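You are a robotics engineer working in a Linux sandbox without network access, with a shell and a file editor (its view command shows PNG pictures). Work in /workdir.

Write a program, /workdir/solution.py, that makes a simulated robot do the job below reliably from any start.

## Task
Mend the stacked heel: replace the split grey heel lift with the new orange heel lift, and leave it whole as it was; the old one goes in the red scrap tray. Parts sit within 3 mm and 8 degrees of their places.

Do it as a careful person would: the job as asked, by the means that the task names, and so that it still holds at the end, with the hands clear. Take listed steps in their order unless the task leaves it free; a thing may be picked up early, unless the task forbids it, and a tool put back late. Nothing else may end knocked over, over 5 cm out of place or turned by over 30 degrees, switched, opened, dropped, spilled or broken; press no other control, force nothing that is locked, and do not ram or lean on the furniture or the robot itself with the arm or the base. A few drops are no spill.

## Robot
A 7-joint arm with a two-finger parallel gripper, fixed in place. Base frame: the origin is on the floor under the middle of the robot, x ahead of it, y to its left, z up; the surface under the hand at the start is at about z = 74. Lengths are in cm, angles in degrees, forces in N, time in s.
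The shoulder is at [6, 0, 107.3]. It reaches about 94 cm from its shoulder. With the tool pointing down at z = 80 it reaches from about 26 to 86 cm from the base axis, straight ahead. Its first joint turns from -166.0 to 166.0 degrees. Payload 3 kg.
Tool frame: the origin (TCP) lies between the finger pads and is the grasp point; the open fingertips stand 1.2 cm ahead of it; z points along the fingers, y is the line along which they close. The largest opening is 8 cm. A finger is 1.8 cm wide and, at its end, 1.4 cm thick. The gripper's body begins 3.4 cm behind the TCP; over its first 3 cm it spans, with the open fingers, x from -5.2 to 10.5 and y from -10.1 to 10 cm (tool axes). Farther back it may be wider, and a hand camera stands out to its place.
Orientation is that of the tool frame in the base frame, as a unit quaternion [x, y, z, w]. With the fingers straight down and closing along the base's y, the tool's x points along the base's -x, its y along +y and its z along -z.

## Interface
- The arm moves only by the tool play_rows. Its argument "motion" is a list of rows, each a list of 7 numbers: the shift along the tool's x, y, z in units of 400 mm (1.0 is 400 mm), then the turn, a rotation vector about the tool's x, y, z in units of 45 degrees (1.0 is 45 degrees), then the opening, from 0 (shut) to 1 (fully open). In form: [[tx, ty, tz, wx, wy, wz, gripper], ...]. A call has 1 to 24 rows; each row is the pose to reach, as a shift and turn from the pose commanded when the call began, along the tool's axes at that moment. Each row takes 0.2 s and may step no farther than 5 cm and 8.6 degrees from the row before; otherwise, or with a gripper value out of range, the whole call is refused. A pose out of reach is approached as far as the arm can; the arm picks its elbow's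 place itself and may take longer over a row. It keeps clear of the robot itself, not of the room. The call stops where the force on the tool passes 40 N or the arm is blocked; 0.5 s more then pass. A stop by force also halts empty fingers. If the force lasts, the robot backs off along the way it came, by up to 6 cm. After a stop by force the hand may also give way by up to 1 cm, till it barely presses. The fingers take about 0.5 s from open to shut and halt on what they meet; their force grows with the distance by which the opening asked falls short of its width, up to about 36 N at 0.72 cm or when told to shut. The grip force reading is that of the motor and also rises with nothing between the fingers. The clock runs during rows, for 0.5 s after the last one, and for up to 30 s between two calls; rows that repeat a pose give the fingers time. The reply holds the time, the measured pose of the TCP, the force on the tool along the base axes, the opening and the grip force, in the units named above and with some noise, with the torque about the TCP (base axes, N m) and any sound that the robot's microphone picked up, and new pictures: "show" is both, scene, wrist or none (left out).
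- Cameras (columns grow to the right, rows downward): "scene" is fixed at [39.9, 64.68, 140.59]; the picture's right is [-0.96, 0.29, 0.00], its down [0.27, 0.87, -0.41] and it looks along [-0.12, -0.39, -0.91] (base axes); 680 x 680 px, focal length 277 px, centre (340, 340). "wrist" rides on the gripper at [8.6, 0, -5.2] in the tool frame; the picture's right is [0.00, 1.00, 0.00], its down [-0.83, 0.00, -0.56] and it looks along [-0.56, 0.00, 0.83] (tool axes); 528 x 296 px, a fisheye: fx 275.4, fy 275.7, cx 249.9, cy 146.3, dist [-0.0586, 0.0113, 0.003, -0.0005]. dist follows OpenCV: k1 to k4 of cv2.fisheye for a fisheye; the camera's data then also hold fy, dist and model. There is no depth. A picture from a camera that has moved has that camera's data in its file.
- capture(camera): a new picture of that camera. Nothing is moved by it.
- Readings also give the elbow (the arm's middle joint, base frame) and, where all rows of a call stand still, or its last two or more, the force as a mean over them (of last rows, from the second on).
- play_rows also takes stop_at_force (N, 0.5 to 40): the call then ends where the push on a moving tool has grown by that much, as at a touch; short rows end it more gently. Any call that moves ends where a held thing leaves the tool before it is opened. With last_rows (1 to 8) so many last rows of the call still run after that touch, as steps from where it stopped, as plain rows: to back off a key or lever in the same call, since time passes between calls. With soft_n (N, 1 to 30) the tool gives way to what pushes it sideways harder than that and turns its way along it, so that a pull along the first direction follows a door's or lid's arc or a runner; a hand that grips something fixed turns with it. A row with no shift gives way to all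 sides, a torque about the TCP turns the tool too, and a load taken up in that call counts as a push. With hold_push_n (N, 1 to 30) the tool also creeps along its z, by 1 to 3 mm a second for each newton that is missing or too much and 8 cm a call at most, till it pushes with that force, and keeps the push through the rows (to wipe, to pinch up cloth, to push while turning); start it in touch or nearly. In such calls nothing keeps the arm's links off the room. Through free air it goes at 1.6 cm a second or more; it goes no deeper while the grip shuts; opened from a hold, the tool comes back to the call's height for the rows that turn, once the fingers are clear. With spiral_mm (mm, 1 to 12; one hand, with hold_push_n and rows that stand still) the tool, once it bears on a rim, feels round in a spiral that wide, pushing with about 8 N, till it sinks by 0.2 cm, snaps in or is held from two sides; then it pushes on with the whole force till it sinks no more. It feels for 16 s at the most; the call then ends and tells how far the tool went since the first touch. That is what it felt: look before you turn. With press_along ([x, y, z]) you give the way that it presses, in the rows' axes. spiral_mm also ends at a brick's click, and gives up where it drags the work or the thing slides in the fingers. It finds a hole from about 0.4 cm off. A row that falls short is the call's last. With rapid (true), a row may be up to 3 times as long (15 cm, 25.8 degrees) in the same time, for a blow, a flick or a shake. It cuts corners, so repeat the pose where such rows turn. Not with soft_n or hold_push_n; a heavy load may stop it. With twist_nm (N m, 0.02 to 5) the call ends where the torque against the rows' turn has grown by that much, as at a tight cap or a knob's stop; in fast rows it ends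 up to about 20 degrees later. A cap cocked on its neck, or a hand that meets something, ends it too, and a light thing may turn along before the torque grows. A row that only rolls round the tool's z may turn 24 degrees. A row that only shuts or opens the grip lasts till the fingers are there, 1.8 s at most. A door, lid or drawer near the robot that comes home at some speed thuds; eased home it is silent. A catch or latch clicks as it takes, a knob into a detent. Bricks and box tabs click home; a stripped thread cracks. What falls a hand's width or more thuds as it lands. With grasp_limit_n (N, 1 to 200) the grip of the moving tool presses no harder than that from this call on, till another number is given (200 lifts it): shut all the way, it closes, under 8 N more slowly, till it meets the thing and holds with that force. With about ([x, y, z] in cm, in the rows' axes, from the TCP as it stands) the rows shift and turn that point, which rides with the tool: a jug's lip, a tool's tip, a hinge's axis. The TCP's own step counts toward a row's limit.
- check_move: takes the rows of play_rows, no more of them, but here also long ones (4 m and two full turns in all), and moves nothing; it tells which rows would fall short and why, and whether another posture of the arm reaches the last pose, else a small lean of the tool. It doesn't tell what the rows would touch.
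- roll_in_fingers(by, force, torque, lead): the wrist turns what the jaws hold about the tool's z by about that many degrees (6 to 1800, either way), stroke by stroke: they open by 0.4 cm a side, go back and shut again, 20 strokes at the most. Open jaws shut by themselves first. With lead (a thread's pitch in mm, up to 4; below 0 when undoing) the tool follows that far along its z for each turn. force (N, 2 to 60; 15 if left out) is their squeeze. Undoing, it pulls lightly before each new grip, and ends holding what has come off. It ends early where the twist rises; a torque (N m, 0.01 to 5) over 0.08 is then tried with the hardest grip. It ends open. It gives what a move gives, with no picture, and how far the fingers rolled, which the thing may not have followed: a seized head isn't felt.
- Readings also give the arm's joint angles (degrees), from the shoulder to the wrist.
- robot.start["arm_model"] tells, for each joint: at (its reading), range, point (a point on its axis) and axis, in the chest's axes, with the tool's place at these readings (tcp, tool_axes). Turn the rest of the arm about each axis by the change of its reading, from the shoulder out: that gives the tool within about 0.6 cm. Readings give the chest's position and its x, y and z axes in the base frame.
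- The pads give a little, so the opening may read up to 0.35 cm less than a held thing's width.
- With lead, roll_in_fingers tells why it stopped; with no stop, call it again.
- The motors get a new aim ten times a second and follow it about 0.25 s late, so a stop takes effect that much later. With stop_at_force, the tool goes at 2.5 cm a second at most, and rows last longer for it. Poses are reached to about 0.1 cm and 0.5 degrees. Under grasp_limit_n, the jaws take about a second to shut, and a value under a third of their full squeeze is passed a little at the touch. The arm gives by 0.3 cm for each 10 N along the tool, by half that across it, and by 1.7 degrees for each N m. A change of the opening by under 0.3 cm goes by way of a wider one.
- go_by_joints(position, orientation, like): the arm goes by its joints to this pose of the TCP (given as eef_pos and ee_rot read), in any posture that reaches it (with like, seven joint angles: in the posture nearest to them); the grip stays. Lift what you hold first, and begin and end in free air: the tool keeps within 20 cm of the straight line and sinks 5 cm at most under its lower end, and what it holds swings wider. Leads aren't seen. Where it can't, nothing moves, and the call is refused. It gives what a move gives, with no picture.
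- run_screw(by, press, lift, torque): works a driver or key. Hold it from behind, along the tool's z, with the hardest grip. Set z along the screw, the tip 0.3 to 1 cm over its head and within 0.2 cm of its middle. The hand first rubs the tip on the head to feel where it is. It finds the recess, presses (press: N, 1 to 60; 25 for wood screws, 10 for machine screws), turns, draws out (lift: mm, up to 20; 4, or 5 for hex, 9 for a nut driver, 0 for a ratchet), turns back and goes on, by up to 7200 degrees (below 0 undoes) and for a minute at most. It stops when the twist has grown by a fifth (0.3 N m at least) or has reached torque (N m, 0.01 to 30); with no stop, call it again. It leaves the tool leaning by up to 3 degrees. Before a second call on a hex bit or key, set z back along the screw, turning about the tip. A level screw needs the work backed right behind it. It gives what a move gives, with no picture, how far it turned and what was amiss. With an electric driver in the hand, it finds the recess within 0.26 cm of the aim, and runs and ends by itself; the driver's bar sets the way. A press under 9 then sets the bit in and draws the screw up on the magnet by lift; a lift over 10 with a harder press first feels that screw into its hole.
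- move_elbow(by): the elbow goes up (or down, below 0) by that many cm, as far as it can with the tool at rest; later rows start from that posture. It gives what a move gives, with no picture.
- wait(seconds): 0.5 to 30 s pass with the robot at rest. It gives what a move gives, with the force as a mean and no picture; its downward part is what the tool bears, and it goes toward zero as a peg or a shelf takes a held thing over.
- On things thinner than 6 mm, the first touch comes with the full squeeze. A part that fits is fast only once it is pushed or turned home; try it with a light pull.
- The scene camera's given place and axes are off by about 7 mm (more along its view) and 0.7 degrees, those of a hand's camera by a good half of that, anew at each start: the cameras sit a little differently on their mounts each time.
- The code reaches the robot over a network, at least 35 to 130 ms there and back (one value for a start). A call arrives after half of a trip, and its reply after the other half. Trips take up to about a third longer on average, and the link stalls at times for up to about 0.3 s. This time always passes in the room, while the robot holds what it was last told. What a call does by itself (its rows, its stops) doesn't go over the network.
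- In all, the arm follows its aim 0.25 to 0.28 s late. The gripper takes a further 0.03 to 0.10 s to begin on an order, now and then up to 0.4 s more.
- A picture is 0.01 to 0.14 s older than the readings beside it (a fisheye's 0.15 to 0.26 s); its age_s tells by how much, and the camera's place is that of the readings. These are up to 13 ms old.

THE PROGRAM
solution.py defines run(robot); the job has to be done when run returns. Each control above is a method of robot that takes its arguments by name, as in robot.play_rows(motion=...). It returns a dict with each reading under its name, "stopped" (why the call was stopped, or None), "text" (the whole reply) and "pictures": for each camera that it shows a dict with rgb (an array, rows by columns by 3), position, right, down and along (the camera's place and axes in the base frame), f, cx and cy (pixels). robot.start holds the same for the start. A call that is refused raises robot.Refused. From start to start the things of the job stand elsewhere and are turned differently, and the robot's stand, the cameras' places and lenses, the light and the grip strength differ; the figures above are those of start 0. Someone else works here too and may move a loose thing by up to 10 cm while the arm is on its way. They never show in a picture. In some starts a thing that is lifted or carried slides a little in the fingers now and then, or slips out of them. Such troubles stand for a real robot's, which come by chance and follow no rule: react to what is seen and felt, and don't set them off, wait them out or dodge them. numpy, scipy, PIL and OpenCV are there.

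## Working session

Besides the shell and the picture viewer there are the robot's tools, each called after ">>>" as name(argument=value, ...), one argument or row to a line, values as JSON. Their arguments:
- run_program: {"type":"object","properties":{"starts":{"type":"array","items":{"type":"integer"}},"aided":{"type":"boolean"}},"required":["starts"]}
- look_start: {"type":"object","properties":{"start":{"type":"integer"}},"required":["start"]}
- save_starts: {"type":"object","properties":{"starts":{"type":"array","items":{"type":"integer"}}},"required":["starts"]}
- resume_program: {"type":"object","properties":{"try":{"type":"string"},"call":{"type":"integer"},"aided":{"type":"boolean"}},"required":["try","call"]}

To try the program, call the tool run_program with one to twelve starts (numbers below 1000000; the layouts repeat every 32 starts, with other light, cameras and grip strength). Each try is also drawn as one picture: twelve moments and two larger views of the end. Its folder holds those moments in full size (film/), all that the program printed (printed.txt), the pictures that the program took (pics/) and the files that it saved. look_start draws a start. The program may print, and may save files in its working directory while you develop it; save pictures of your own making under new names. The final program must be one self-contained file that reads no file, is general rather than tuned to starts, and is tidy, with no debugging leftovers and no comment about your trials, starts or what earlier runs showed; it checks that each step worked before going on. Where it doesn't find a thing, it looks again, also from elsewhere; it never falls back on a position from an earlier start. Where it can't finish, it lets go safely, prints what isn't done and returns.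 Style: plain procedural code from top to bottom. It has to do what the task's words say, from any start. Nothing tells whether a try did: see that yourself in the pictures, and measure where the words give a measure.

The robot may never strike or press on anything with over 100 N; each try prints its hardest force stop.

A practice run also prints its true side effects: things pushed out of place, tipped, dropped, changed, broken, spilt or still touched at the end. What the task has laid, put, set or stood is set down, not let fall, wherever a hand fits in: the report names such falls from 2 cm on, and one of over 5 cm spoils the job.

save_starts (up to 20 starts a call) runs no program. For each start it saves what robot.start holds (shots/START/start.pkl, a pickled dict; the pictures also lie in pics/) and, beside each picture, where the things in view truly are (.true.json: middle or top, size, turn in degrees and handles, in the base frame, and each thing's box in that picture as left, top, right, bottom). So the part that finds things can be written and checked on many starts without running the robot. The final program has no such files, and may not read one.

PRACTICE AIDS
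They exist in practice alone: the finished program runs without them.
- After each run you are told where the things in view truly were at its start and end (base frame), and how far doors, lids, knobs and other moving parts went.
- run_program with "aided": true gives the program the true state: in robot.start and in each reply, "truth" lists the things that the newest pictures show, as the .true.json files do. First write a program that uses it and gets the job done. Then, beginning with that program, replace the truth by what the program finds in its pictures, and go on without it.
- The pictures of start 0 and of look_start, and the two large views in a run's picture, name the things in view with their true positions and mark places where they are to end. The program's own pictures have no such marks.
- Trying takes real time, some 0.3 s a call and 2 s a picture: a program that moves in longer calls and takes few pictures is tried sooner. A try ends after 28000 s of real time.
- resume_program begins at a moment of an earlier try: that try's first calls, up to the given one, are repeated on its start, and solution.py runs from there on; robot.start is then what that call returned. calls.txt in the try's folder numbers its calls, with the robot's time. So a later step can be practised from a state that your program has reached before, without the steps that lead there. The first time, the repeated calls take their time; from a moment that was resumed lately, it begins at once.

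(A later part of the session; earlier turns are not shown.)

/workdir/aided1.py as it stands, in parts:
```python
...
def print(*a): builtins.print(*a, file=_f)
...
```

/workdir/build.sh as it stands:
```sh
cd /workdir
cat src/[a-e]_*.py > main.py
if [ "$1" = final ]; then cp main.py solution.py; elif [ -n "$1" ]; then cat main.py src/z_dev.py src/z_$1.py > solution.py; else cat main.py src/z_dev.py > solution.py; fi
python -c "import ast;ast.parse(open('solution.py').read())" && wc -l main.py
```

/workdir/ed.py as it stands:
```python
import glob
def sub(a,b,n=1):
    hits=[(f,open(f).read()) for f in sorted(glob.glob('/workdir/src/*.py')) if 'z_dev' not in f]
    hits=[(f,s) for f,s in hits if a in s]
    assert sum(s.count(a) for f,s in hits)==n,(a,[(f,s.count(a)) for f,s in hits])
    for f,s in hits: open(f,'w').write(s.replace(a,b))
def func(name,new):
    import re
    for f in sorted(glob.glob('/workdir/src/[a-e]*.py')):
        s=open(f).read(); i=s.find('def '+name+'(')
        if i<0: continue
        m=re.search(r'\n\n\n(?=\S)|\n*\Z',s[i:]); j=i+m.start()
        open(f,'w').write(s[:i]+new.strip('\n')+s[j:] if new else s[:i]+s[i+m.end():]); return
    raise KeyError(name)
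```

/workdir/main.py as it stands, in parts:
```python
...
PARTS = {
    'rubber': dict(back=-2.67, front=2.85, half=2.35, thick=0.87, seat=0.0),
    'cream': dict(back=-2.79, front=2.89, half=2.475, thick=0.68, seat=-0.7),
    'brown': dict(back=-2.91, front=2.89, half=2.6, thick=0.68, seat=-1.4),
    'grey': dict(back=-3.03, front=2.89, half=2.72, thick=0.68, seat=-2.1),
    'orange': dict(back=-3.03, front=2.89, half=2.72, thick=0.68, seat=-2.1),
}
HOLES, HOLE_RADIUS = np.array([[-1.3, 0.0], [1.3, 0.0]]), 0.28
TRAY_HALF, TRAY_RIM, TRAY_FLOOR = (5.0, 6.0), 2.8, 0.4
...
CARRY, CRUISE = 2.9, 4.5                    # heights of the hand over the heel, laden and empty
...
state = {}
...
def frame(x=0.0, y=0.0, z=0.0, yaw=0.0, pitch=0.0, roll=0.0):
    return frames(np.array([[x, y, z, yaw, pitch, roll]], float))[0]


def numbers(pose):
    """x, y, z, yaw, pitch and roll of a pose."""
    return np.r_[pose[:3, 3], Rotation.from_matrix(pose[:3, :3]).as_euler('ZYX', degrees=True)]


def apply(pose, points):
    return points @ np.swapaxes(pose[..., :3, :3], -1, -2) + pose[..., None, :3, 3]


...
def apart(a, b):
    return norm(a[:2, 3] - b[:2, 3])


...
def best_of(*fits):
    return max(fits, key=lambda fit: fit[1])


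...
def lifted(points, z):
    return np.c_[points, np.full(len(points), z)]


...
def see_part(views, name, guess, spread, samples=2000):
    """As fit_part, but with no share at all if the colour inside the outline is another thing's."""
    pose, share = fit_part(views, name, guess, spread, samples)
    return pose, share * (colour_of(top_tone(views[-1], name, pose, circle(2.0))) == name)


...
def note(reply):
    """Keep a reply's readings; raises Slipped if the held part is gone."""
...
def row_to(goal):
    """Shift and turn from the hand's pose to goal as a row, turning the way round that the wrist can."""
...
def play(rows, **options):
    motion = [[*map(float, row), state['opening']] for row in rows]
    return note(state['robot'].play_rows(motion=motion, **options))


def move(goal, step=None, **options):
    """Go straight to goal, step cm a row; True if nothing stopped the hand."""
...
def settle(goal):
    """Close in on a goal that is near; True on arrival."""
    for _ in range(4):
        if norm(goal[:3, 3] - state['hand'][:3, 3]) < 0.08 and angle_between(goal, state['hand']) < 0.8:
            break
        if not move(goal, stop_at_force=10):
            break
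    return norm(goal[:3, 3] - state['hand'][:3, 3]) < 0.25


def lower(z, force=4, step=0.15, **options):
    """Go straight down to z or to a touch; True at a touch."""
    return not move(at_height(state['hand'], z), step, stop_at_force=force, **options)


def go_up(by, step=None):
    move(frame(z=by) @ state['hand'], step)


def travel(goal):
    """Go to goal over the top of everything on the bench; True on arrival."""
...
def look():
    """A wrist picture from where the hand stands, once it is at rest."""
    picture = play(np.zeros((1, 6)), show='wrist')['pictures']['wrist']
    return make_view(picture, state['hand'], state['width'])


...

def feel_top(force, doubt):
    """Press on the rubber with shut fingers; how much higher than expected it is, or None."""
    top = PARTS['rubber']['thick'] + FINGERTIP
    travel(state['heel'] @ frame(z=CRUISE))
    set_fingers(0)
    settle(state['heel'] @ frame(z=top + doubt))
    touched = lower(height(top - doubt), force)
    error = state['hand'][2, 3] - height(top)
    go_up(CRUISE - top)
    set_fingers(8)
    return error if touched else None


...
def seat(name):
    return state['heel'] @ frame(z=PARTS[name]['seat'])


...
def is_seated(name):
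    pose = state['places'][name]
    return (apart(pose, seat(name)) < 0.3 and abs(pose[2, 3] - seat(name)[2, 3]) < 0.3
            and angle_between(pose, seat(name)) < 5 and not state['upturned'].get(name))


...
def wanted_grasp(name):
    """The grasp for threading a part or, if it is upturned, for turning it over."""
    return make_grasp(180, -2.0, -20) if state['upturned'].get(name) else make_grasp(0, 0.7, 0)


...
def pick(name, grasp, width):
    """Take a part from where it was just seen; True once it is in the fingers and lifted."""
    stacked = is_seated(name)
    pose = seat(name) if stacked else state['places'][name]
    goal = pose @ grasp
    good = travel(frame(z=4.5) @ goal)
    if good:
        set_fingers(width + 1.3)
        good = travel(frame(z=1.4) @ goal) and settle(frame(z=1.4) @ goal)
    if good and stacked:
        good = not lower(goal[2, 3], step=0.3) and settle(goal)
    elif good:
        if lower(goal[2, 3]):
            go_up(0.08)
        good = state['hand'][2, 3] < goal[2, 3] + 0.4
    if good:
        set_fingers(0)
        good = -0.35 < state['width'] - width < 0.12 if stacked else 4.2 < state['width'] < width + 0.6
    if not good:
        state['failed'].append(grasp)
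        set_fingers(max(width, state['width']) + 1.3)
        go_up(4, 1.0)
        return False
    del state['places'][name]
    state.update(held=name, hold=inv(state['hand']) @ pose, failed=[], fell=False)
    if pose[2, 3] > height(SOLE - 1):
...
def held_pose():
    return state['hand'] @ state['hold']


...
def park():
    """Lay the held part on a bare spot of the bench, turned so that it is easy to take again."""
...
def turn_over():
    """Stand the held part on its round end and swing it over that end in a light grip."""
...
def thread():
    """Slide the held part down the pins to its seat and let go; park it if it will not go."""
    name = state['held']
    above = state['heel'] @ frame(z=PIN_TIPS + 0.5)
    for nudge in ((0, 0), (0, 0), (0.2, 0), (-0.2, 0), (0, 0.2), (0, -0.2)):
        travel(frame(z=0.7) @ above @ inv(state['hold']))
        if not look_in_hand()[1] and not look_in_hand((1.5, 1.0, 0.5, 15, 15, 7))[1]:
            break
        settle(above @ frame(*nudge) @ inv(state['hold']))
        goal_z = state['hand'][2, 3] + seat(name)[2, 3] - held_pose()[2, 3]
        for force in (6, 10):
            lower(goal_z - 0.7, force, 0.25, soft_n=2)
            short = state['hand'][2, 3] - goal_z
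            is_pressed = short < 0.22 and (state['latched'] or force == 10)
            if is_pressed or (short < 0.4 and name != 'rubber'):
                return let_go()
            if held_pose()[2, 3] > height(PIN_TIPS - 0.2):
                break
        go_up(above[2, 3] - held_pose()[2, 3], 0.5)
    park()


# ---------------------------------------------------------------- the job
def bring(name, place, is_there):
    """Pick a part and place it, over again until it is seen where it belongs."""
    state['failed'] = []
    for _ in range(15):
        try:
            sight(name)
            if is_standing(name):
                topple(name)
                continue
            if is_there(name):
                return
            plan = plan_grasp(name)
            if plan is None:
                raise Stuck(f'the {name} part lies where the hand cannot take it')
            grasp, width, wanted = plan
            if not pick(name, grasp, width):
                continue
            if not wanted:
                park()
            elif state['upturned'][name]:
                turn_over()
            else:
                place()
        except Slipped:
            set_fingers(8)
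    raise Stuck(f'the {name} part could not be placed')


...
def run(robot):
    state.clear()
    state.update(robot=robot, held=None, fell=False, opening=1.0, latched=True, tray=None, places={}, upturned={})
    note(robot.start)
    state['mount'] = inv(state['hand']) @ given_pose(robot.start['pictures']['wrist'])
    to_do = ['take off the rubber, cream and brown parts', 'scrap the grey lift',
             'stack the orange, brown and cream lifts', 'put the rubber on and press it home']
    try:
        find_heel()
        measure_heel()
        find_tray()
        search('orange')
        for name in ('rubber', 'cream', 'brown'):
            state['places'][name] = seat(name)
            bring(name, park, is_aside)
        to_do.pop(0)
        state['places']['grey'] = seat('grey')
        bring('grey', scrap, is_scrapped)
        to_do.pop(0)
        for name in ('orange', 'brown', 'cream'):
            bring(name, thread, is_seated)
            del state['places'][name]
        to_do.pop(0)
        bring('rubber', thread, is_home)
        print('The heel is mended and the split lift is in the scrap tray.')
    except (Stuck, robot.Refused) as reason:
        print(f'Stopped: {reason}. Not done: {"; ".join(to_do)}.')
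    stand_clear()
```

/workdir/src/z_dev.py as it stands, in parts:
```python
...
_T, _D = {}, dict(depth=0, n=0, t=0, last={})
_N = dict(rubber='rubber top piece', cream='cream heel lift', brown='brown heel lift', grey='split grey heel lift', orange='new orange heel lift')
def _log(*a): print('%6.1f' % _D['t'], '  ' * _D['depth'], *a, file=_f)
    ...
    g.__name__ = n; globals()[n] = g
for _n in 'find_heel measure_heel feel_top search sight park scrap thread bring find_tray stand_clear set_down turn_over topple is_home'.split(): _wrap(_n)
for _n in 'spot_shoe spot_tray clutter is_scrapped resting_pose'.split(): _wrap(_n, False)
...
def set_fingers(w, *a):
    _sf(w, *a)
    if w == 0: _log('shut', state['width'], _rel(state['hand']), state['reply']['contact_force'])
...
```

```bash
cd /workdir && cat > src/z_settle.py <<'E'


def run(robot):
    state.clear()
    state.update(robot=robot, held=None, fell=False, opening=6.74 / 8, latched=False, tray=None, places={}, upturned={})
    note(robot.start)
    state['heel'] = frame(43.96, 56.77, 88.85, 45.1)
    goal = seat('grey') @ wanted_grasp('grey') @ frame(z=0.5)
    for gain in (1, 1, 0.7, 0.7, 0.5, 0.5):
        move(frame(z=4.5) @ goal); move(frame(z=1.4) @ goal, .5, stop_at_force=6); out = [numbers(inv(frame(z=1.4) @ goal) @ state['hand'])[:3]]
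        settle(frame(z=1.4) @ goal); out.append(numbers(inv(frame(z=1.4) @ goal) @ state['hand'])[:3])
        lower(goal[2, 3], step=0.3); out.append(numbers(inv(goal) @ state['hand'])[:3])
        print(gain, *out)
        for k in range(4):
            play([row_to(goal) * gain], stop_at_force=10); a = numbers(inv(goal) @ state['hand'])
            print('    ', a)
        play(np.zeros((2, 6))); print('  rest', numbers(inv(goal) @ state['hand']))
E
sh build.sh settle
```

```text
1175 main.py
```

>>> resume_program(
  try="021_start118",
  call=236,
  aided=true,
)

```text
start 118: the program ran to its end; ended at 477 s after 61 calls; force stops 0; side effects: none; picture: runs/023_start118/film.png
truly, at the start (base frame, cm): beige heel lift middle [43.9, 56.7, 86.3], turned 45.0 degrees; new orange heel lift middle [61.7, 50.4, 76.0], turned 45.0 degrees; brown heel lift middle [44.0, 56.8, 87.7], turned 45.0 degrees; cream heel lift middle [44.1, 56.8, 88.4], turned 45.0 degrees; rubber top piece middle [44.1, 56.9, 89.3], turned 45.0 degrees; split grey heel lift middle [44.0, 56.7, 87.0], turned 45.0 degrees; scrap top [70.8, 42.6, 75.3], turned -45.0 degrees
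truly, at the end (base frame, cm): beige heel lift middle [43.9, 56.7, 86.3], turned 45.0 degrees; new orange heel lift middle [61.7, 50.4, 76.0], turned 45.0 degrees; brown heel lift middle [27.0, 54.0, 74.3], turned 45.0 degrees; cream heel lift middle [29.4, 65.3, 75.2], turned -160.0 degrees; rubber top piece middle [31.9, 48.0, 76.4], turned -167.0 degrees; split grey heel lift middle [44.0, 56.7, 87.0], turned 45.0 degrees; scrap top [70.8, 42.6, 75.3], turned -45.0 degrees; heeling stand middle [50.3, 63.1, 82.1], turned 45.0 degrees; heel board middle [50.3, 63.1, 74.8], turned -45.0 degrees; red scrap tray middle [70.8, 42.6, 76.3], turned -45.0 degrees; heel leaflet middle [63.7, 88.8, 87.3], turned -42.0 degrees
1 [-0.08 -0.06 -0.09] [0.03 0.03 0.01] [ 0.14 -0.02  0.14]
     [-0.06 -0.04  0.02  0.29 -0.26  0.02]
     [-0.01  0.03 -0.1  -0.33  0.55 -0.14]
     [ 0.06  0.13  0.04  0.18 -0.26  0.02]
     [-0.04 -0.06 -0.05  0.18 -0.11 -0.04]
  rest [-0.04 -0.06 -0.04  0.18 -0.11 -0.04]
1 [ 0.13 -0.    0.03] [-0.01  0.01  0.05] [ 0.01 -0.02  0.07]
     [ 0.03 -0.01 -0.02  0.29 -0.11 -0.04]
     [ 0.02 -0.02  0.1  -0.33  0.27  0.24]
     [-0.06  0.08 -0.02  0.29 -0.11 -0.04]
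     [ 0.01  0.02 -0.14 -0.33 -0.11 -0.04]
  rest [ 0.01  0.02 -0.12 -0.33 -0.11 -0.04]
0.7 [-0.   -0.08  0.14] [ 0.04  0.03 -0.01] [ 0.06  0.05 -0.01]
     [0.   0.12 0.   0.29 0.11 0.04]
     [ 0.01 -0.04 -0.01 -0.33  0.11  0.04]
     [-0.   -0.04  0.   -0.18  0.11  0.04]
     [-0.01 -0.04  0.1   0.29  0.11  0.04]
  rest [-0.01 -0.03  0.09  0.29  0.11  0.04]
0.7 [ 0.04 -0.11  0.14] [-0.01  0.06  0.04] [-0.03  0.03 -0.14]
     [-0.05  0.03  0.03 -0.18 -0.36 -0.03]
     [-0.04  0.01  0.04  0.29 -0.13  0.32]
     [-0.05  0.06  0.01 -0.18  0.3  -0.12]
     [ 0.03 -0.01  0.01  0.18  0.17  0.19]
  rest [ 0.01 -0.01 -0.03  0.18  0.06  0.15]
0.5 [-0.06 -0.16  0.16] [ 0.04 -0.01 -0.01] [0.1  0.06 0.07]
     [ 0.08  0.05 -0.04 -0.07  0.04 -0.11]
     [ 0.08  0.05 -0.03 -0.07  0.04 -0.11]
     [ 0.05 -0.02 -0.03 -0.07 -0.11 -0.04]
     [ 0.03 -0.01  0.08 -0.07  0.04 -0.11]
  rest [ 0.01 -0.01  0.07 -0.07  0.04 -0.11]
0.5 [ 0.12  0.06 -0.13] [ 0.03 -0.05  0.03] [-0.07  0.01  0.02]
     [ 0.06  0.02  0.   -0.07  0.15 -0.06]
     [ 0.06  0.01  0.03 -0.07  0.15 -0.06]
     [ 0.01 -0.08  0.05 -0.07 -0.13  0.32]
     [-0.08 -0.01  0.05 -0.07 -0.13  0.32]
  rest [-0.08 -0.02  0.05 -0.07 -0.13  0.32]
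```

```bash
cd /workdir && cat > /tmp/e.py <<'E'
from ed import *
sub("""    'orange': dict(back=-3.03, front=2.89, half=2.72, thick=0.68, seat=-2.1),
""","""    'orange': dict(back=-3.03, front=2.89, half=2.72, thick=0.68, seat=-2.1),
    'beige': dict(back=-3.15, front=2.89, half=2.84, thick=0.68, seat=-2.8),
""")
sub("""True on arrival.\"\"\"
    for _ in range(4):""","""True on arrival.\"\"\"
    for _ in range(6):""")
sub("""    pose = seat(name) if stacked else state['places'][name]
    goal = pose @ grasp
""","""    pose = seat(name) if stacked else state['places'][name]
    goal = frame(z=0.06 * stacked) @ pose @ grasp       # on the stack, keep off the wider lift beneath
""")
sub("good = not lower(goal[2, 3], step=0.3) and settle(goal)","good = not lower(goal[2, 3], step=0.3) and settle(goal) and state['hand'][2, 3] > goal[2, 3] - 0.1")
sub("-0.35 < state['width'] - width < 0.12 if","-0.35 < state['width'] - width < 0.04 if")
sub("""def feel_top(force, doubt):""","""def follow_heel():
    \"\"\"See by the heel's uppermost part whether the stand has been pushed, and keep to its new place.\"\"\"
    views = []
    for aside in (-5, 5, 0):
        travel(state['heel'] @ frame(0, aside, CRUISE))
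        views.append(look())
    fits = []
    for name, part in PARTS.items():
        if name != 'rubber' or state['latched']:
            pose, share = see_part(views, name, seat(name), (2.0, 2.0, 0, 10, 0, 0))
            fits.append((pose @ frame(z=-part['seat']), share))
    heel, share = best_of(*fits)
    pins = lifted(HOLES, 0)
    if share > 0.6 and norm(apply(heel, pins) - apply(state['heel'], pins), axis=1).max() > 0.2:
        state['heel'] = heel


def feel_top(force, doubt):""")
sub("""        go_up(above[2, 3] - held_pose()[2, 3], 0.5)
    park()
""","""        go_up(above[2, 3] - held_pose()[2, 3], 0.5)
    park()
    follow_heel()
""")
sub("""            if not pick(name, grasp, width):
                continue
            if not wanted:
                park()
            elif state['upturned'][name]:
                turn_over()
            else:
                place()
        except Slipped:
            set_fingers(8)
""","""            if pick(name, grasp, width):
                if not wanted:
                    park()
                elif state['upturned'][name]:
                    turn_over()
                else:
                    place()
                continue
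        except Slipped:
            set_fingers(8)
        if apart(state['hand'], state['heel']) < 5:
            follow_heel()
""")
sub("""        to_do.pop(0)
        for name in ('orange', 'brown', 'cream'):""","""        to_do.pop(0)
        follow_heel()
        for name in ('orange', 'brown', 'cream'):""")
E
PYTHONPATH=.:$PYTHONPATH python /tmp/e.py && sed -i "s/topple is_home'/topple is_home follow_heel'/; s/_N = dict(rubber/_N = dict(beige='beige heel lift', rubber/" src/z_dev.py && cat > src/z_shift.py <<'E'


# practice: make the first grip on some parts fail and spoil the stored place of the heel, as if the stand had been pushed
_seen, _pick2, _rng = set(), pick, np.random.default_rng()
def _spoil():
    d = frame(*_rng.uniform(-.9, .9, 2), 0, _rng.uniform(-4, 4)); _log('SPOIL', numbers(d)); state['heel'] = state['heel'] @ d
def pick(name, grasp, width):
    if is_seated(name) and name not in _seen:
        _seen.add(name); _spoil(); return False
    return _pick2(name, grasp, width)
_fh = follow_heel
def follow_heel():
    _D.setdefault('heel0', None); _fh(); _log('HEEL ERR', numbers(inv(_D['heel0']) @ state['heel']))
_mh = measure_heel
def measure_heel(): _mh(); _D['heel0'] = state['heel']
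_sc = scrap
def scrap():
    _sc(); _spoil()
_th = thread
def thread():
    if state['held'] == 'brown' and 'thread' not in _seen: _seen.add('thread'); _spoil()
    _th()
E
sh build.sh shift
```

```text
1197 main.py
```

>>> run_program(
  starts=[2,9,13,118],
  aided=true,
)

```text
start 2: the program ran to its end; ended at 900 s after 498 calls; force stops 0; side effects: none; picture: runs/024_start2/film.png
truly, at the start (base frame, cm): beige heel lift middle [36.9, 56.7, 86.3], turned 45.0 degrees; new orange heel lift middle [54.6, 50.4, 76.0], turned 45.0 degrees; brown heel lift middle [36.9, 56.8, 87.7], turned 45.0 degrees; cream heel lift middle [37.0, 56.8, 88.4], turned 45.0 degrees; rubber top piece middle [37.0, 56.9, 89.3], turned 45.0 degrees; split grey heel lift middle [36.9, 56.7, 87.0], turned 45.0 degrees; scrap top [63.8, 42.6, 75.3], turned -45.0 degrees
truly, at the end (base frame, cm): beige heel lift middle [36.9, 56.7, 86.3], turned 45.0 degrees; new orange heel lift middle [37.0, 56.7, 87.0], turned 45.0 degrees; brown heel lift middle [37.0, 56.8, 87.7], turned 45.0 degrees; cream heel lift middle [37.1, 56.8, 88.4], turned 46.0 degrees; rubber top piece middle [37.0, 56.9, 89.3], turned 45.0 degrees; split grey heel lift middle [63.5, 42.5, 75.6], turned -46.0 degrees; scrap top [63.8, 42.6, 75.3], turned -45.0 degrees; heeling stand middle [43.3, 63.1, 82.1], turned 45.0 degrees; heel board middle [43.3, 63.1, 74.8], turned -45.0 degrees; red scrap tray middle [63.8, 42.6, 76.3], turned -45.0 degrees; heel leaflet middle [63.5, 81.6, 87.3], turned -49.0 degrees
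The heel is mended and the split lift is in the scrap tray.

start 9: the program ran to its end; ended at 679 s after 395 calls; force stops 0; side effects: none; picture: runs/024_start9/film.png
truly, at the start (base frame, cm): beige heel lift middle [40.4, 46.1, 86.3], turned 45.0 degrees; new orange heel lift middle [58.1, 39.8, 76.0], turned 45.0 degrees; brown heel lift middle [40.5, 46.2, 87.7], turned 45.0 degrees; cream heel lift middle [40.5, 46.2, 88.4], turned 45.0 degrees; rubber top piece middle [40.6, 46.3, 89.3], turned 45.0 degrees; split grey heel lift middle [40.4, 46.1, 87.0], turned 45.0 degrees; scrap top [67.3, 32.0, 75.3], turned -45.0 degrees; heeling stand middle [46.8, 52.5, 82.1], turned 45.0 degrees
truly, at the end (base frame, cm): beige heel lift middle [40.5, 46.1, 86.3], turned 45.0 degrees; new orange heel lift middle [40.4, 46.1, 87.0], turned 45.0 degrees; brown heel lift middle [40.5, 46.2, 87.7], turned 45.0 degrees; cream heel lift middle [40.5, 46.1, 88.4], turned 46.0 degrees; rubber top piece middle [40.6, 46.3, 89.3], turned 45.0 degrees; split grey heel lift middle [67.0, 32.1, 75.6], turned -45.0 degrees; scrap top [67.3, 32.0, 75.3], turned -45.0 degrees; heeling stand middle [46.8, 52.5, 82.1], turned 45.0 degrees; heel board middle [46.8, 52.5, 74.8], turned -45.0 degrees; red scrap tray middle [67.3, 32.0, 76.3], turned -45.0 degrees; heel leaflet middle [69.5, 68.6, 87.3], turned -46.0 degrees
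The heel is mended and the split lift is in the scrap tray.

start 13: the program ran to its end; ended at 693 s after 399 calls; force stops 0; side effects: none; picture: runs/024_start13/film.png
truly, at the start (base frame, cm): beige heel lift middle [76.2, 24.0, 86.3], turned 0.0 degrees; new orange heel lift middle [84.2, 7.0, 76.0], turned 0.0 degrees; brown heel lift middle [76.3, 24.0, 87.7], turned 0.0 degrees; cream heel lift middle [76.4, 24.0, 88.4], turned 0.0 degrees; rubber top piece middle [76.4, 24.0, 89.3], turned 0.0 degrees; split grey heel lift middle [76.2, 24.0, 87.0], turned 0.0 degrees; scrap top [85.2, -5.0, 75.3], turned -90.0 degrees; yellow right-foot shoe last middle [39.0, -59.8, 107.4], turned 99.0 degrees
truly, at the end (base frame, cm): beige heel lift middle [76.2, 23.9, 86.3], turned 0.0 degrees; new orange heel lift middle [76.3, 23.9, 87.0], turned 1.0 degrees; brown heel lift middle [76.3, 23.9, 87.7], turned 1.0 degrees; cream heel lift middle [76.3, 23.9, 88.4], turned 1.0 degrees; rubber top piece middle [76.4, 24.0, 89.3], turned 1.0 degrees; split grey heel lift middle [84.8, -4.3, 75.6], turned -90.0 degrees; scrap top [85.2, -5.0, 75.3], turned -90.0 degrees; heeling stand middle [85.2, 24.0, 82.1], turned 0.0 degrees; heel board middle [85.2, 24.0, 74.8], turned -90.0 degrees; red scrap tray middle [85.2, -5.0, 76.3], turned -90.0 degrees; heel leaflet middle [114.3, 16.4, 87.3], turned -91.0 degrees
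The heel is mended and the split lift is in the scrap tray.

start 118: the program ran to its end; ended at 601 s after 370 calls; force stops 0; side effects: none; picture: runs/024_start118/film.png
truly, at the start (base frame, cm): beige heel lift middle [43.9, 56.7, 86.3], turned 45.0 degrees; new orange heel lift middle [61.7, 50.4, 76.0], turned 45.0 degrees; brown heel lift middle [44.0, 56.8, 87.7], turned 45.0 degrees; cream heel lift middle [44.1, 56.8, 88.4], turned 45.0 degrees; rubber top piece middle [44.1, 56.9, 89.3], turned 45.0 degrees; split grey heel lift middle [44.0, 56.7, 87.0], turned 45.0 degrees; scrap top [70.8, 42.6, 75.3], turned -45.0 degrees
truly, at the end (base frame, cm): beige heel lift middle [44.0, 56.7, 86.3], turned 45.0 degrees; new orange heel lift middle [44.0, 56.7, 87.0], turned 45.0 degrees; brown heel lift middle [44.1, 56.7, 87.7], turned 45.0 degrees; cream heel lift middle [44.1, 56.8, 88.4], turned 45.0 degrees; rubber top piece middle [44.1, 56.9, 89.3], turned 45.0 degrees; split grey heel lift middle [70.4, 42.5, 75.6], turned -45.0 degrees; scrap top [70.9, 42.6, 75.3], turned -45.0 degrees; heeling stand middle [50.3, 63.1, 82.1], turned 45.0 degrees; heel board middle [50.3, 63.1, 74.8], turned -45.0 degrees; red scrap tray middle [70.9, 42.6, 76.3], turned -45.0 degrees; heel leaflet middle [63.7, 88.8, 87.3], turned -42.0 degrees
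The heel is mended and the split lift is in the scrap tray.
```

```bash
cd /workdir && for s in 2 9 13 118; do echo == $s; grep -E "SPOIL|HEEL ERR|bring|STOP|pick -> False|fit v[0-9]+\+\+ .*( 0\.[5-9][0-9]| 1\.00) [a-z]+ \[|END" runs/024_start$s/log.txt | sed 's/  */ /g' | cut -c1-150; done
```

```text
== 2
 68.5 bring rubber park is_aside
 78.8 SPOIL [-0.55 0.73 0. -3.18 0. 0. ]
 85.4 fit v17++ rubber [ 0.6 -0.7 0. 3.36 0. 0. ] 0.92 rubber [-1.84 -0.13 -0.21] err [ 0.01 -0.04 0.04 -0. ] 0
 85.4 HEEL ERR [0.02 0. 0. 0.18 0. 0. ]
 114.6 STOP stopped in row 12: the held thing left the tool; the commanded pose is now the measured one [34.63, 40.25, 91.77] 0.01
 145.6 bring cream park is_aside
 155.0 SPOIL [ 0.74 -0.71 0. 0.59 0. 0. ]
 163.4 fit v26++ cream [-0.8 0.72 -0.7 -0.36 0. 0. ] 0.88 cream [ 0.15 -0.03 0.02] err [-0.02 0.03 0.12 0.23] 0
 163.4 HEEL ERR [-0.05 0.01 0. 0.41 0. 0. ]
 189.5 STOP stopped in row 9: the held thing left the tool; the commanded pose is now the measured one [26.92, 55.56, 91.76] 0.27
 218.2 bring brown park is_aside
 223.2 SPOIL [-0.54 0.68 0. 3.6 0. 0. ]
 230.0 fit v35++ brown [ 0.48 -0.7 -1.4 -4.12 0. 0. ] 0.76 brown [-0.84 0.3 0.11] err [-0.1 0.05 0.12 -0.29] 0
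 230.0 HEEL ERR [-0.07 0.03 0. -0.11 0. 0. ]
 276.4 bring grey scrap is_scrapped
 281.9 SPOIL [0.69 0.16 0. 0.36 0. 0. ]
 289.4 fit v42++ grey [-0.66 -0.22 -2.1 0.17 0. 0. ] 0.77 grey [-0.39 -0.07 -0.12] err [-0.06 0.05 0.12 0.24] 0
 289.4 fit v42++ orange [-0.66 -0.22 -2.1 0.17 0. 0. ] 0.77 grey [-0.39 -0.07 -0.12] err [-8.05 16.95 11.12 0.24] 0
 289.4 HEEL ERR [-0.05 -0.05 0. 0.42 0. 0. ]
 332.9 SPOIL [ 0.78 -0.39 0. -3.38 0. 0. ]
 351.3 fit v49++ beige [-0.78 0.33 -2.8 3.25 0. 0. ] 0.88 beige [0.05 0.06 0.17] err [0.04 0.03 0.12 0.11] 0
 351.3 HEEL ERR [-0.03 -0.07 0. 0.29 0. 0. ]
 351.3 bring orange thread is_seated
 386.3 STOP stopped in row 11: the held thing left the tool; the commanded pose is now the measured one [42.22, 55.62, 91.55] 0.09
 487.9 bring brown thread is_seated
 512.2 SPOIL [0.54 0.87 0. 3.8 0. 0. ]
 584.2 fit v69++ grey [-0.62 -0.84 -2.1 -3.84 0. 0. ] 0.79 orange [-0.5 0.43 0.52] err [-28.72 -9.2 11.52 91.07] 0
 584.2 fit v69++ orange [-0.62 -0.84 -2.1 -3.84 0. 0. ] 0.79 orange [-0.5 0.43 0.52] err [-0.07 0.03 0.12 0.07] 0
 584.2 HEEL ERR [-0.05 -0.07 0. 0.25 0. 0. ]
 631.7 bring cream thread is_seated
 665.8 STOP stopped in row 24: the held thing left the tool; the commanded pose is now the measured one [22.61, 54.29, 91.65] 0.33
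 713.3 STOP stopped in row 7: the held thing left the tool; the commanded pose is now the measured one [24.15, 54.65, 83.82] 0.02
 791.2 bring rubber thread is_home
 900.0 END real 1208 s heel [36.98 56.72 88.89 45.07 0. 0. ] mount [ -8.66 0.38 5.62 89.43 0.27 145.17]
== 9
 65.1 bring rubber park is_aside
 75.7 SPOIL [ 0.34 0.46 0. -0.29 0. 0. ]
 82.7 fit v17++ rubber [-0.33 -0.47 0. 0.18 0. 0. ] 0.88 rubber [-2.03 -0.13 -0.25] err [-0.04 -0.03 0.05 -0.05] 0
 82.7 HEEL ERR [ 0. -0.01 0. -0.11 0. 0. ]
 126.0 bring cream park is_aside
 130.8 SPOIL [-0.44 0.74 0. -2.79 0. 0. ]
 137.9 fit v24++ cream [ 0.42 -0.7 -0.7 3.19 0. 0. ] 0.92 cream [ 0.03 -0.02 0.03] err [ 0.01 -0.01 0.13 0.35] 0
 137.9 HEEL ERR [-0.05 0.01 0. 0.29 0. 0. ]
 179.4 bring brown park is_aside
 183.9 SPOIL [0.78 0.76 0. 3.12 0. 0. ]
 190.7 fit v31++ brown [-0.8 -0.72 -1.4 -3.69 0. 0. ] 0.73 brown [-1.16 0.31 0.1 ] err [-0.03 -0.01 0.13 -0.22] 0
 190.7 HEEL ERR [-0.03 0.01 0. -0.28 0. 0. ]
 236.7 bring grey scrap is_scrapped
 242.2 SPOIL [-0.12 -0.34 0. -0.96 0. 0. ]
 250.0 fit v38++ grey [ 0.1 0.42 -2.1 1.48 0. 0. ] 0.71 grey [-0.5 -0.07 -0.12] err [-0.03 -0.01 0.13 0.3 ] 0
 250.0 fit v38++ orange [ 0.1 0.42 -2.1 1.49 0. 0. ] 0.71 grey [-0.5 -0.07 -0.12] err [-8.02 17.03 11.13 0.31] 0
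 250.0 fit v38++ beige [ 0.15 0.42 -2.8 2.28 0. 0. ] 0.51 grey [-0.64 -0.07 -0.11] err [ 0.03 -0.08 0.13 1.1 ] 0
 250.0 HEEL ERR [-0.04 0.08 0. 0.24 0. 0. ]
 297.2 SPOIL [-0.3 -0.22 0. -2.2 0. 0. ]
 314.8 fit v45++ beige [ 0.3 0.15 -2.8 2.37 0. 0. ] 0.83 beige [-0.05 0.08 0.2 ] err [-0.01 -0.02 0.13 0.47] 0
 314.8 HEEL ERR [-0.03 0. 0. 0.41 0. 0. ]
 314.8 bring orange thread is_seated
 364.6 bring brown thread is_seated
 407.9 SPOIL [-0.79 0.87 0. -3.57 0. 0. ]
 483.2 fit v63++ grey [ 0.76 -0.82 -2.1 3.58 0. 0. ] 0.78 orange [-0.66 0.49 0.54] err [-28.77 -8.87 11.53 90.48] 0
 483.2 fit v63++ orange [ 0.76 -0.82 -2.1 3.58 0. 0. ] 0.78 orange [-0.66 0.49 0.54] err [-0.03 -0.01 0.13 0.48] 0
 483.2 HEEL ERR [-0.12 0.01 0. 0.42 0. 0. ]
 529.9 bring cream thread is_seated
 584.4 fit v73++ brown [ 0.08 0.02 -1.4 -0.27 0. 0. ] 0.79 brown [-1.01 0.3 0.1 ] err [-0.04 0.01 0.13 0.21] 0
 584.4 fit v73++ beige [ 0.16 -0.06 -2.8 -0.88 0. 0. ] 0.54 brown [-1.07 0.29 0.1 ] err [-0. 0.01 0.13 -0.4 ] 0
 584.4 HEEL ERR [-0.12 0.01 0. 0.42 0. 0. ]
 629.2 bring rubber thread is_home
 679.1 END real 998 s heel [40.43 46.12 88.9 45.48 0. 0. ] mount [ -8.43 0.02 5.24 89.82 -0.5 145.65]
== 13
 66.8 bring rubber park is_aside
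 77.4 SPOIL [ 0.64 0.69 0. -0.78 0. 0. ]
 84.3 fit v17++ rubber [-0.64 -0.69 0. 0.87 0. 0. ] 0.91 rubber [-1.82 -0.13 -0.22] err [ 0. -0. 0.05 0.09] 0
 84.3 HEEL ERR [-0.01 0.01 0. 0.09 0. 0. ]
 113.0 STOP stopped in row 12: the held thing left the tool; the commanded pose is now the measured one [63.74, 14.41, 91.81] 0.0
 135.0 bring cream park is_aside
 140.5 SPOIL [ 0.71 -0.45 0. -2.25 0. 0. ]
 149.3 fit v26++ cream [-0.76 0.41 -0.7 2.66 0. 0. ] 0.80 cream [ 0.21 -0.04 -0. ] err [ 0.02 -0.02 0.13 0.49] 0
 149.3 HEEL ERR [-0.05 -0.01 0. 0.5 0. 0. ]
 191.8 bring brown park is_aside
 196.7 SPOIL [ 0.05 -0.29 0. 0.61 0. 0. ]
 203.9 fit v33++ brown [-0.07 0.28 -1.4 -1.49 0. 0. ] 0.73 brown [-0.76 0.3 0.11] err [-0.06 -0.03 0.13 -0.39] 0
 203.9 HEEL ERR [-0.07 -0.02 0. -0.38 0. 0. ]
 249.8 bring grey scrap is_scrapped
 255.8 SPOIL [0.21 0.86 0. 3.76 0. 0. ]
 263.6 fit v40++ grey [-0.29 -0.88 -2.1 -3.57 0. 0. ] 0.62 grey [-0.4 -0.07 -0.12] err [-0.04 0.04 0.13 -0.2 ] 0
 263.6 fit v40++ orange [-0.29 -0.88 -2.1 -3.57 0. 0. ] 0.62 grey [-0.4 -0.07 -0.12] err [-8.04 16.94 11.13 -0.2 ] 0
 263.6 HEEL ERR [-0.09 -0.04 0. -0.19 0. 0. ]
 306.5 SPOIL [ 0.61 -0.86 0. 2.89 0. 0. ]
 324.9 fit v47++ beige [-0.53 0.83 -2.8 -2.03 0. 0. ] 0.79 beige [0.06 0.05 0.17] err [-0.06 -0.01 0.13 0.66] 0
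 324.9 HEEL ERR [-0.05 -0.1 0. 0.66 0. 0. ]
 324.9 bring orange thread is_seated
 373.2 bring brown thread is_seated
 396.6 SPOIL [-0.63 -0.81 0. 2.67 0. 0. ]
 469.2 fit v61++ grey [ 0.6 0.77 -2.1 -2.3 0. 0. ] 0.78 orange [-0.37 0.41 0.51] err [-28.25 -8.6 11.53 91.03] 0
 469.2 fit v61++ orange [ 0.6 0.77 -2.1 -2.3 0. 0. ] 0.78 orange [-0.37 0.41 0.51] err [-0.07 -0.02 0.13 0.03] 0
 469.2 HEEL ERR [-0.12 -0.11 0. 1.04 0. 0. ]
 517.8 bring cream thread is_seated
 559.7 bring rubber thread is_home
 624.6 STOP stopped in row 11: the held thing left the tool; the commanded pose is now the measured one [63.02, 13.66, 89.19] 0.04
 693.0 END real 968 s heel [76.2 23.88 88.9 1.03 0. 0. ] mount [ -8.67 0.31 5.38 89.88 -0.2 145.7 ]
== 118
 62.1 bring rubber park is_aside
 73.2 SPOIL [-0. 0.1 0. 3.47 0. 0. ]
 80.0 fit v17++ rubber [-0.01 -0.08 0. -3.59 0. 0. ] 0.90 rubber [-1.94 -0.11 -0.19] err [-0.02 -0.01 0.04 -0.16] 0
 80.0 HEEL ERR [-0. 0.1 0. 3.47 0. 0. ]
 122.4 bring cream park is_aside
 126.8 SPOIL [0.03 0.12 0. 0.63 0. 0. ]
 133.1 fit v24++ cream [-0.08 -0.18 -0.7 -3.87 0. 0. ] 0.91 cream [ 0.12 -0.03 0.03] err [0.04 0.01 0.12 0.19] 0
 133.1 HEEL ERR [-0.05 0.04 0. 0.23 0. 0. ]
 172.9 bring brown park is_aside
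 177.3 SPOIL [-0.83 0.62 0. 1.75 0. 0. ]
 184.0 fit v31++ brown [ 0.8 -0.65 -1.4 -1.81 0. 0. ] 0.62 brown [-0.9 0.31 0.14] err [-0.03 -0.01 0.12 0.13] 0
 184.0 HEEL ERR [-0.06 0.02 0. 0.16 0. 0. ]
 230.6 bring grey scrap is_scrapped
 235.8 SPOIL [-0.05 -0.47 0. 2.72 0. 0. ]
 243.2 fit v38++ grey [ 0.07 0.38 -2.1 -2.8 0. 0. ] 0.73 grey [-0.44 -0.07 -0.1 ] err [-0.02 -0.02 0.12 0.04] 0
 243.2 fit v38++ orange [ 0.07 0.38 -2.1 -2.8 0. 0. ] 0.73 grey [-0.44 -0.07 -0.1 ] err [-8.08 16.95 11.12 0.04] 0
 243.2 HEEL ERR [-0.06 -0.06 0. 0.08 0. 0. ]
 284.5 SPOIL [-0.13 0.62 0. -1.43 0. 0. ]
 301.7 fit v45++ beige [ 0.16 -0.61 -2.8 1.49 0. 0. ] 0.87 beige [-0.03 0.06 0.19] err [-0.06 -0.01 0.12 0.09] 0
 301.7 HEEL ERR [-0.04 -0.05 0. 0.13 0. 0. ]
 301.7 bring orange thread is_seated
 351.6 bring brown thread is_seated
 372.9 SPOIL [ 0.61 -0.31 0. 0.58 0. 0. ]
 448.1 fit v59++ grey [-0.68 0.31 -2.1 -0.72 0. 0. ] 0.79 orange [-0.49 0.43 0.53] err [-28.77 -8.62 11.52 89.95] 0
 448.1 fit v59++ orange [-0.68 0.31 -2.1 -0.73 0. 0. ] 0.79 orange [-0.49 0.43 0.53] err [-0.06 -0.01 0.12 -0.06] 0
 448.1 HEEL ERR [-0.11 -0.05 0. -0.02 0. 0. ]
 494.4 bring cream thread is_seated
 553.6 bring rubber thread is_home
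 600.5 END real 858 s heel [44.01 56.7 88.89 44.94 0. 0. ] mount [ -8.23 0.19 4.77 89.7 -0.22 145.67]
```

```bash
cd /workdir && cat > /tmp/e.py <<'E'
from ed import *
sub("if share > 0.6 and norm(apply(heel, pins)","if share > 0.55 and norm(apply(heel, pins)")
E
PYTHONPATH=.:$PYTHONPATH python /tmp/e.py && sh build.sh final && cp solution.py sol_025.py && awk 'length>120' solution.py | wc -l && grep -n "truth\|pickle\|open(\|_log" solution.py; sed -n '/^def bring/,$p' solution.py
```

```text
1197 main.py
0
def bring(name, place, is_there):
    """Pick a part and place it, over again until it is seen where it belongs."""
    state['failed'] = []
    for _ in range(15):
        try:
            sight(name)
            if is_standing(name):
                topple(name)
                continue
            if is_there(name):
                return
            plan = plan_grasp(name)
            if plan is None:
                raise Stuck(f'the {name} part lies where the hand cannot take it')
            grasp, width, wanted = plan
            if pick(name, grasp, width):
                if not wanted:
                    park()
                elif state['upturned'][name]:
                    turn_over()
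                else:
                    place()
                continue
        except Slipped:
            set_fingers(8)
        if apart(state['hand'], state['heel']) < 5:
            follow_heel()
    raise Stuck(f'the {name} part could not be placed')


def stand_clear():
    """Set down whatever is held, open the fingers and lift the hand away."""
    try:
        if state['held']:
            try:
                park()
            except Stuck:
                lower(height(BENCH), step=0.4)
                let_go()
    except Slipped:
        set_fingers(8)
    if 'heel' in state:
        go_up(max(height(14) - state['hand'][2, 3], 0))


def run(robot):
    state.clear()
    state.update(robot=robot, held=None, fell=False, opening=1.0, latched=True, tray=None, places={}, upturned={})
    note(robot.start)
    state['mount'] = inv(state['hand']) @ given_pose(robot.start['pictures']['wrist'])
    to_do = ['take off the rubber, cream and brown parts', 'scrap the grey lift',
             'stack the orange, brown and cream lifts', 'put the rubber on and press it home']
    try:
        find_heel()
        measure_heel()
        find_tray()
        search('orange')
        for name in ('rubber', 'cream', 'brown'):
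            state['places'][name] = seat(name)
            bring(name, park, is_aside)
        to_do.pop(0)
        state['places']['grey'] = seat('grey')
        bring('grey', scrap, is_scrapped)
        to_do.pop(0)
        follow_heel()
        for name in ('orange', 'brown', 'cream'):
            bring(name, thread, is_seated)
            del state['places'][name]
        to_do.pop(0)
        bring('rubber', thread, is_home)
        print('The heel is mended and the split lift is in the scrap tray.')
    except (Stuck, robot.Refused) as reason:
        print(f'Stopped: {reason}. Not done: {"; ".join(to_do)}.')
    stand_clear()
```

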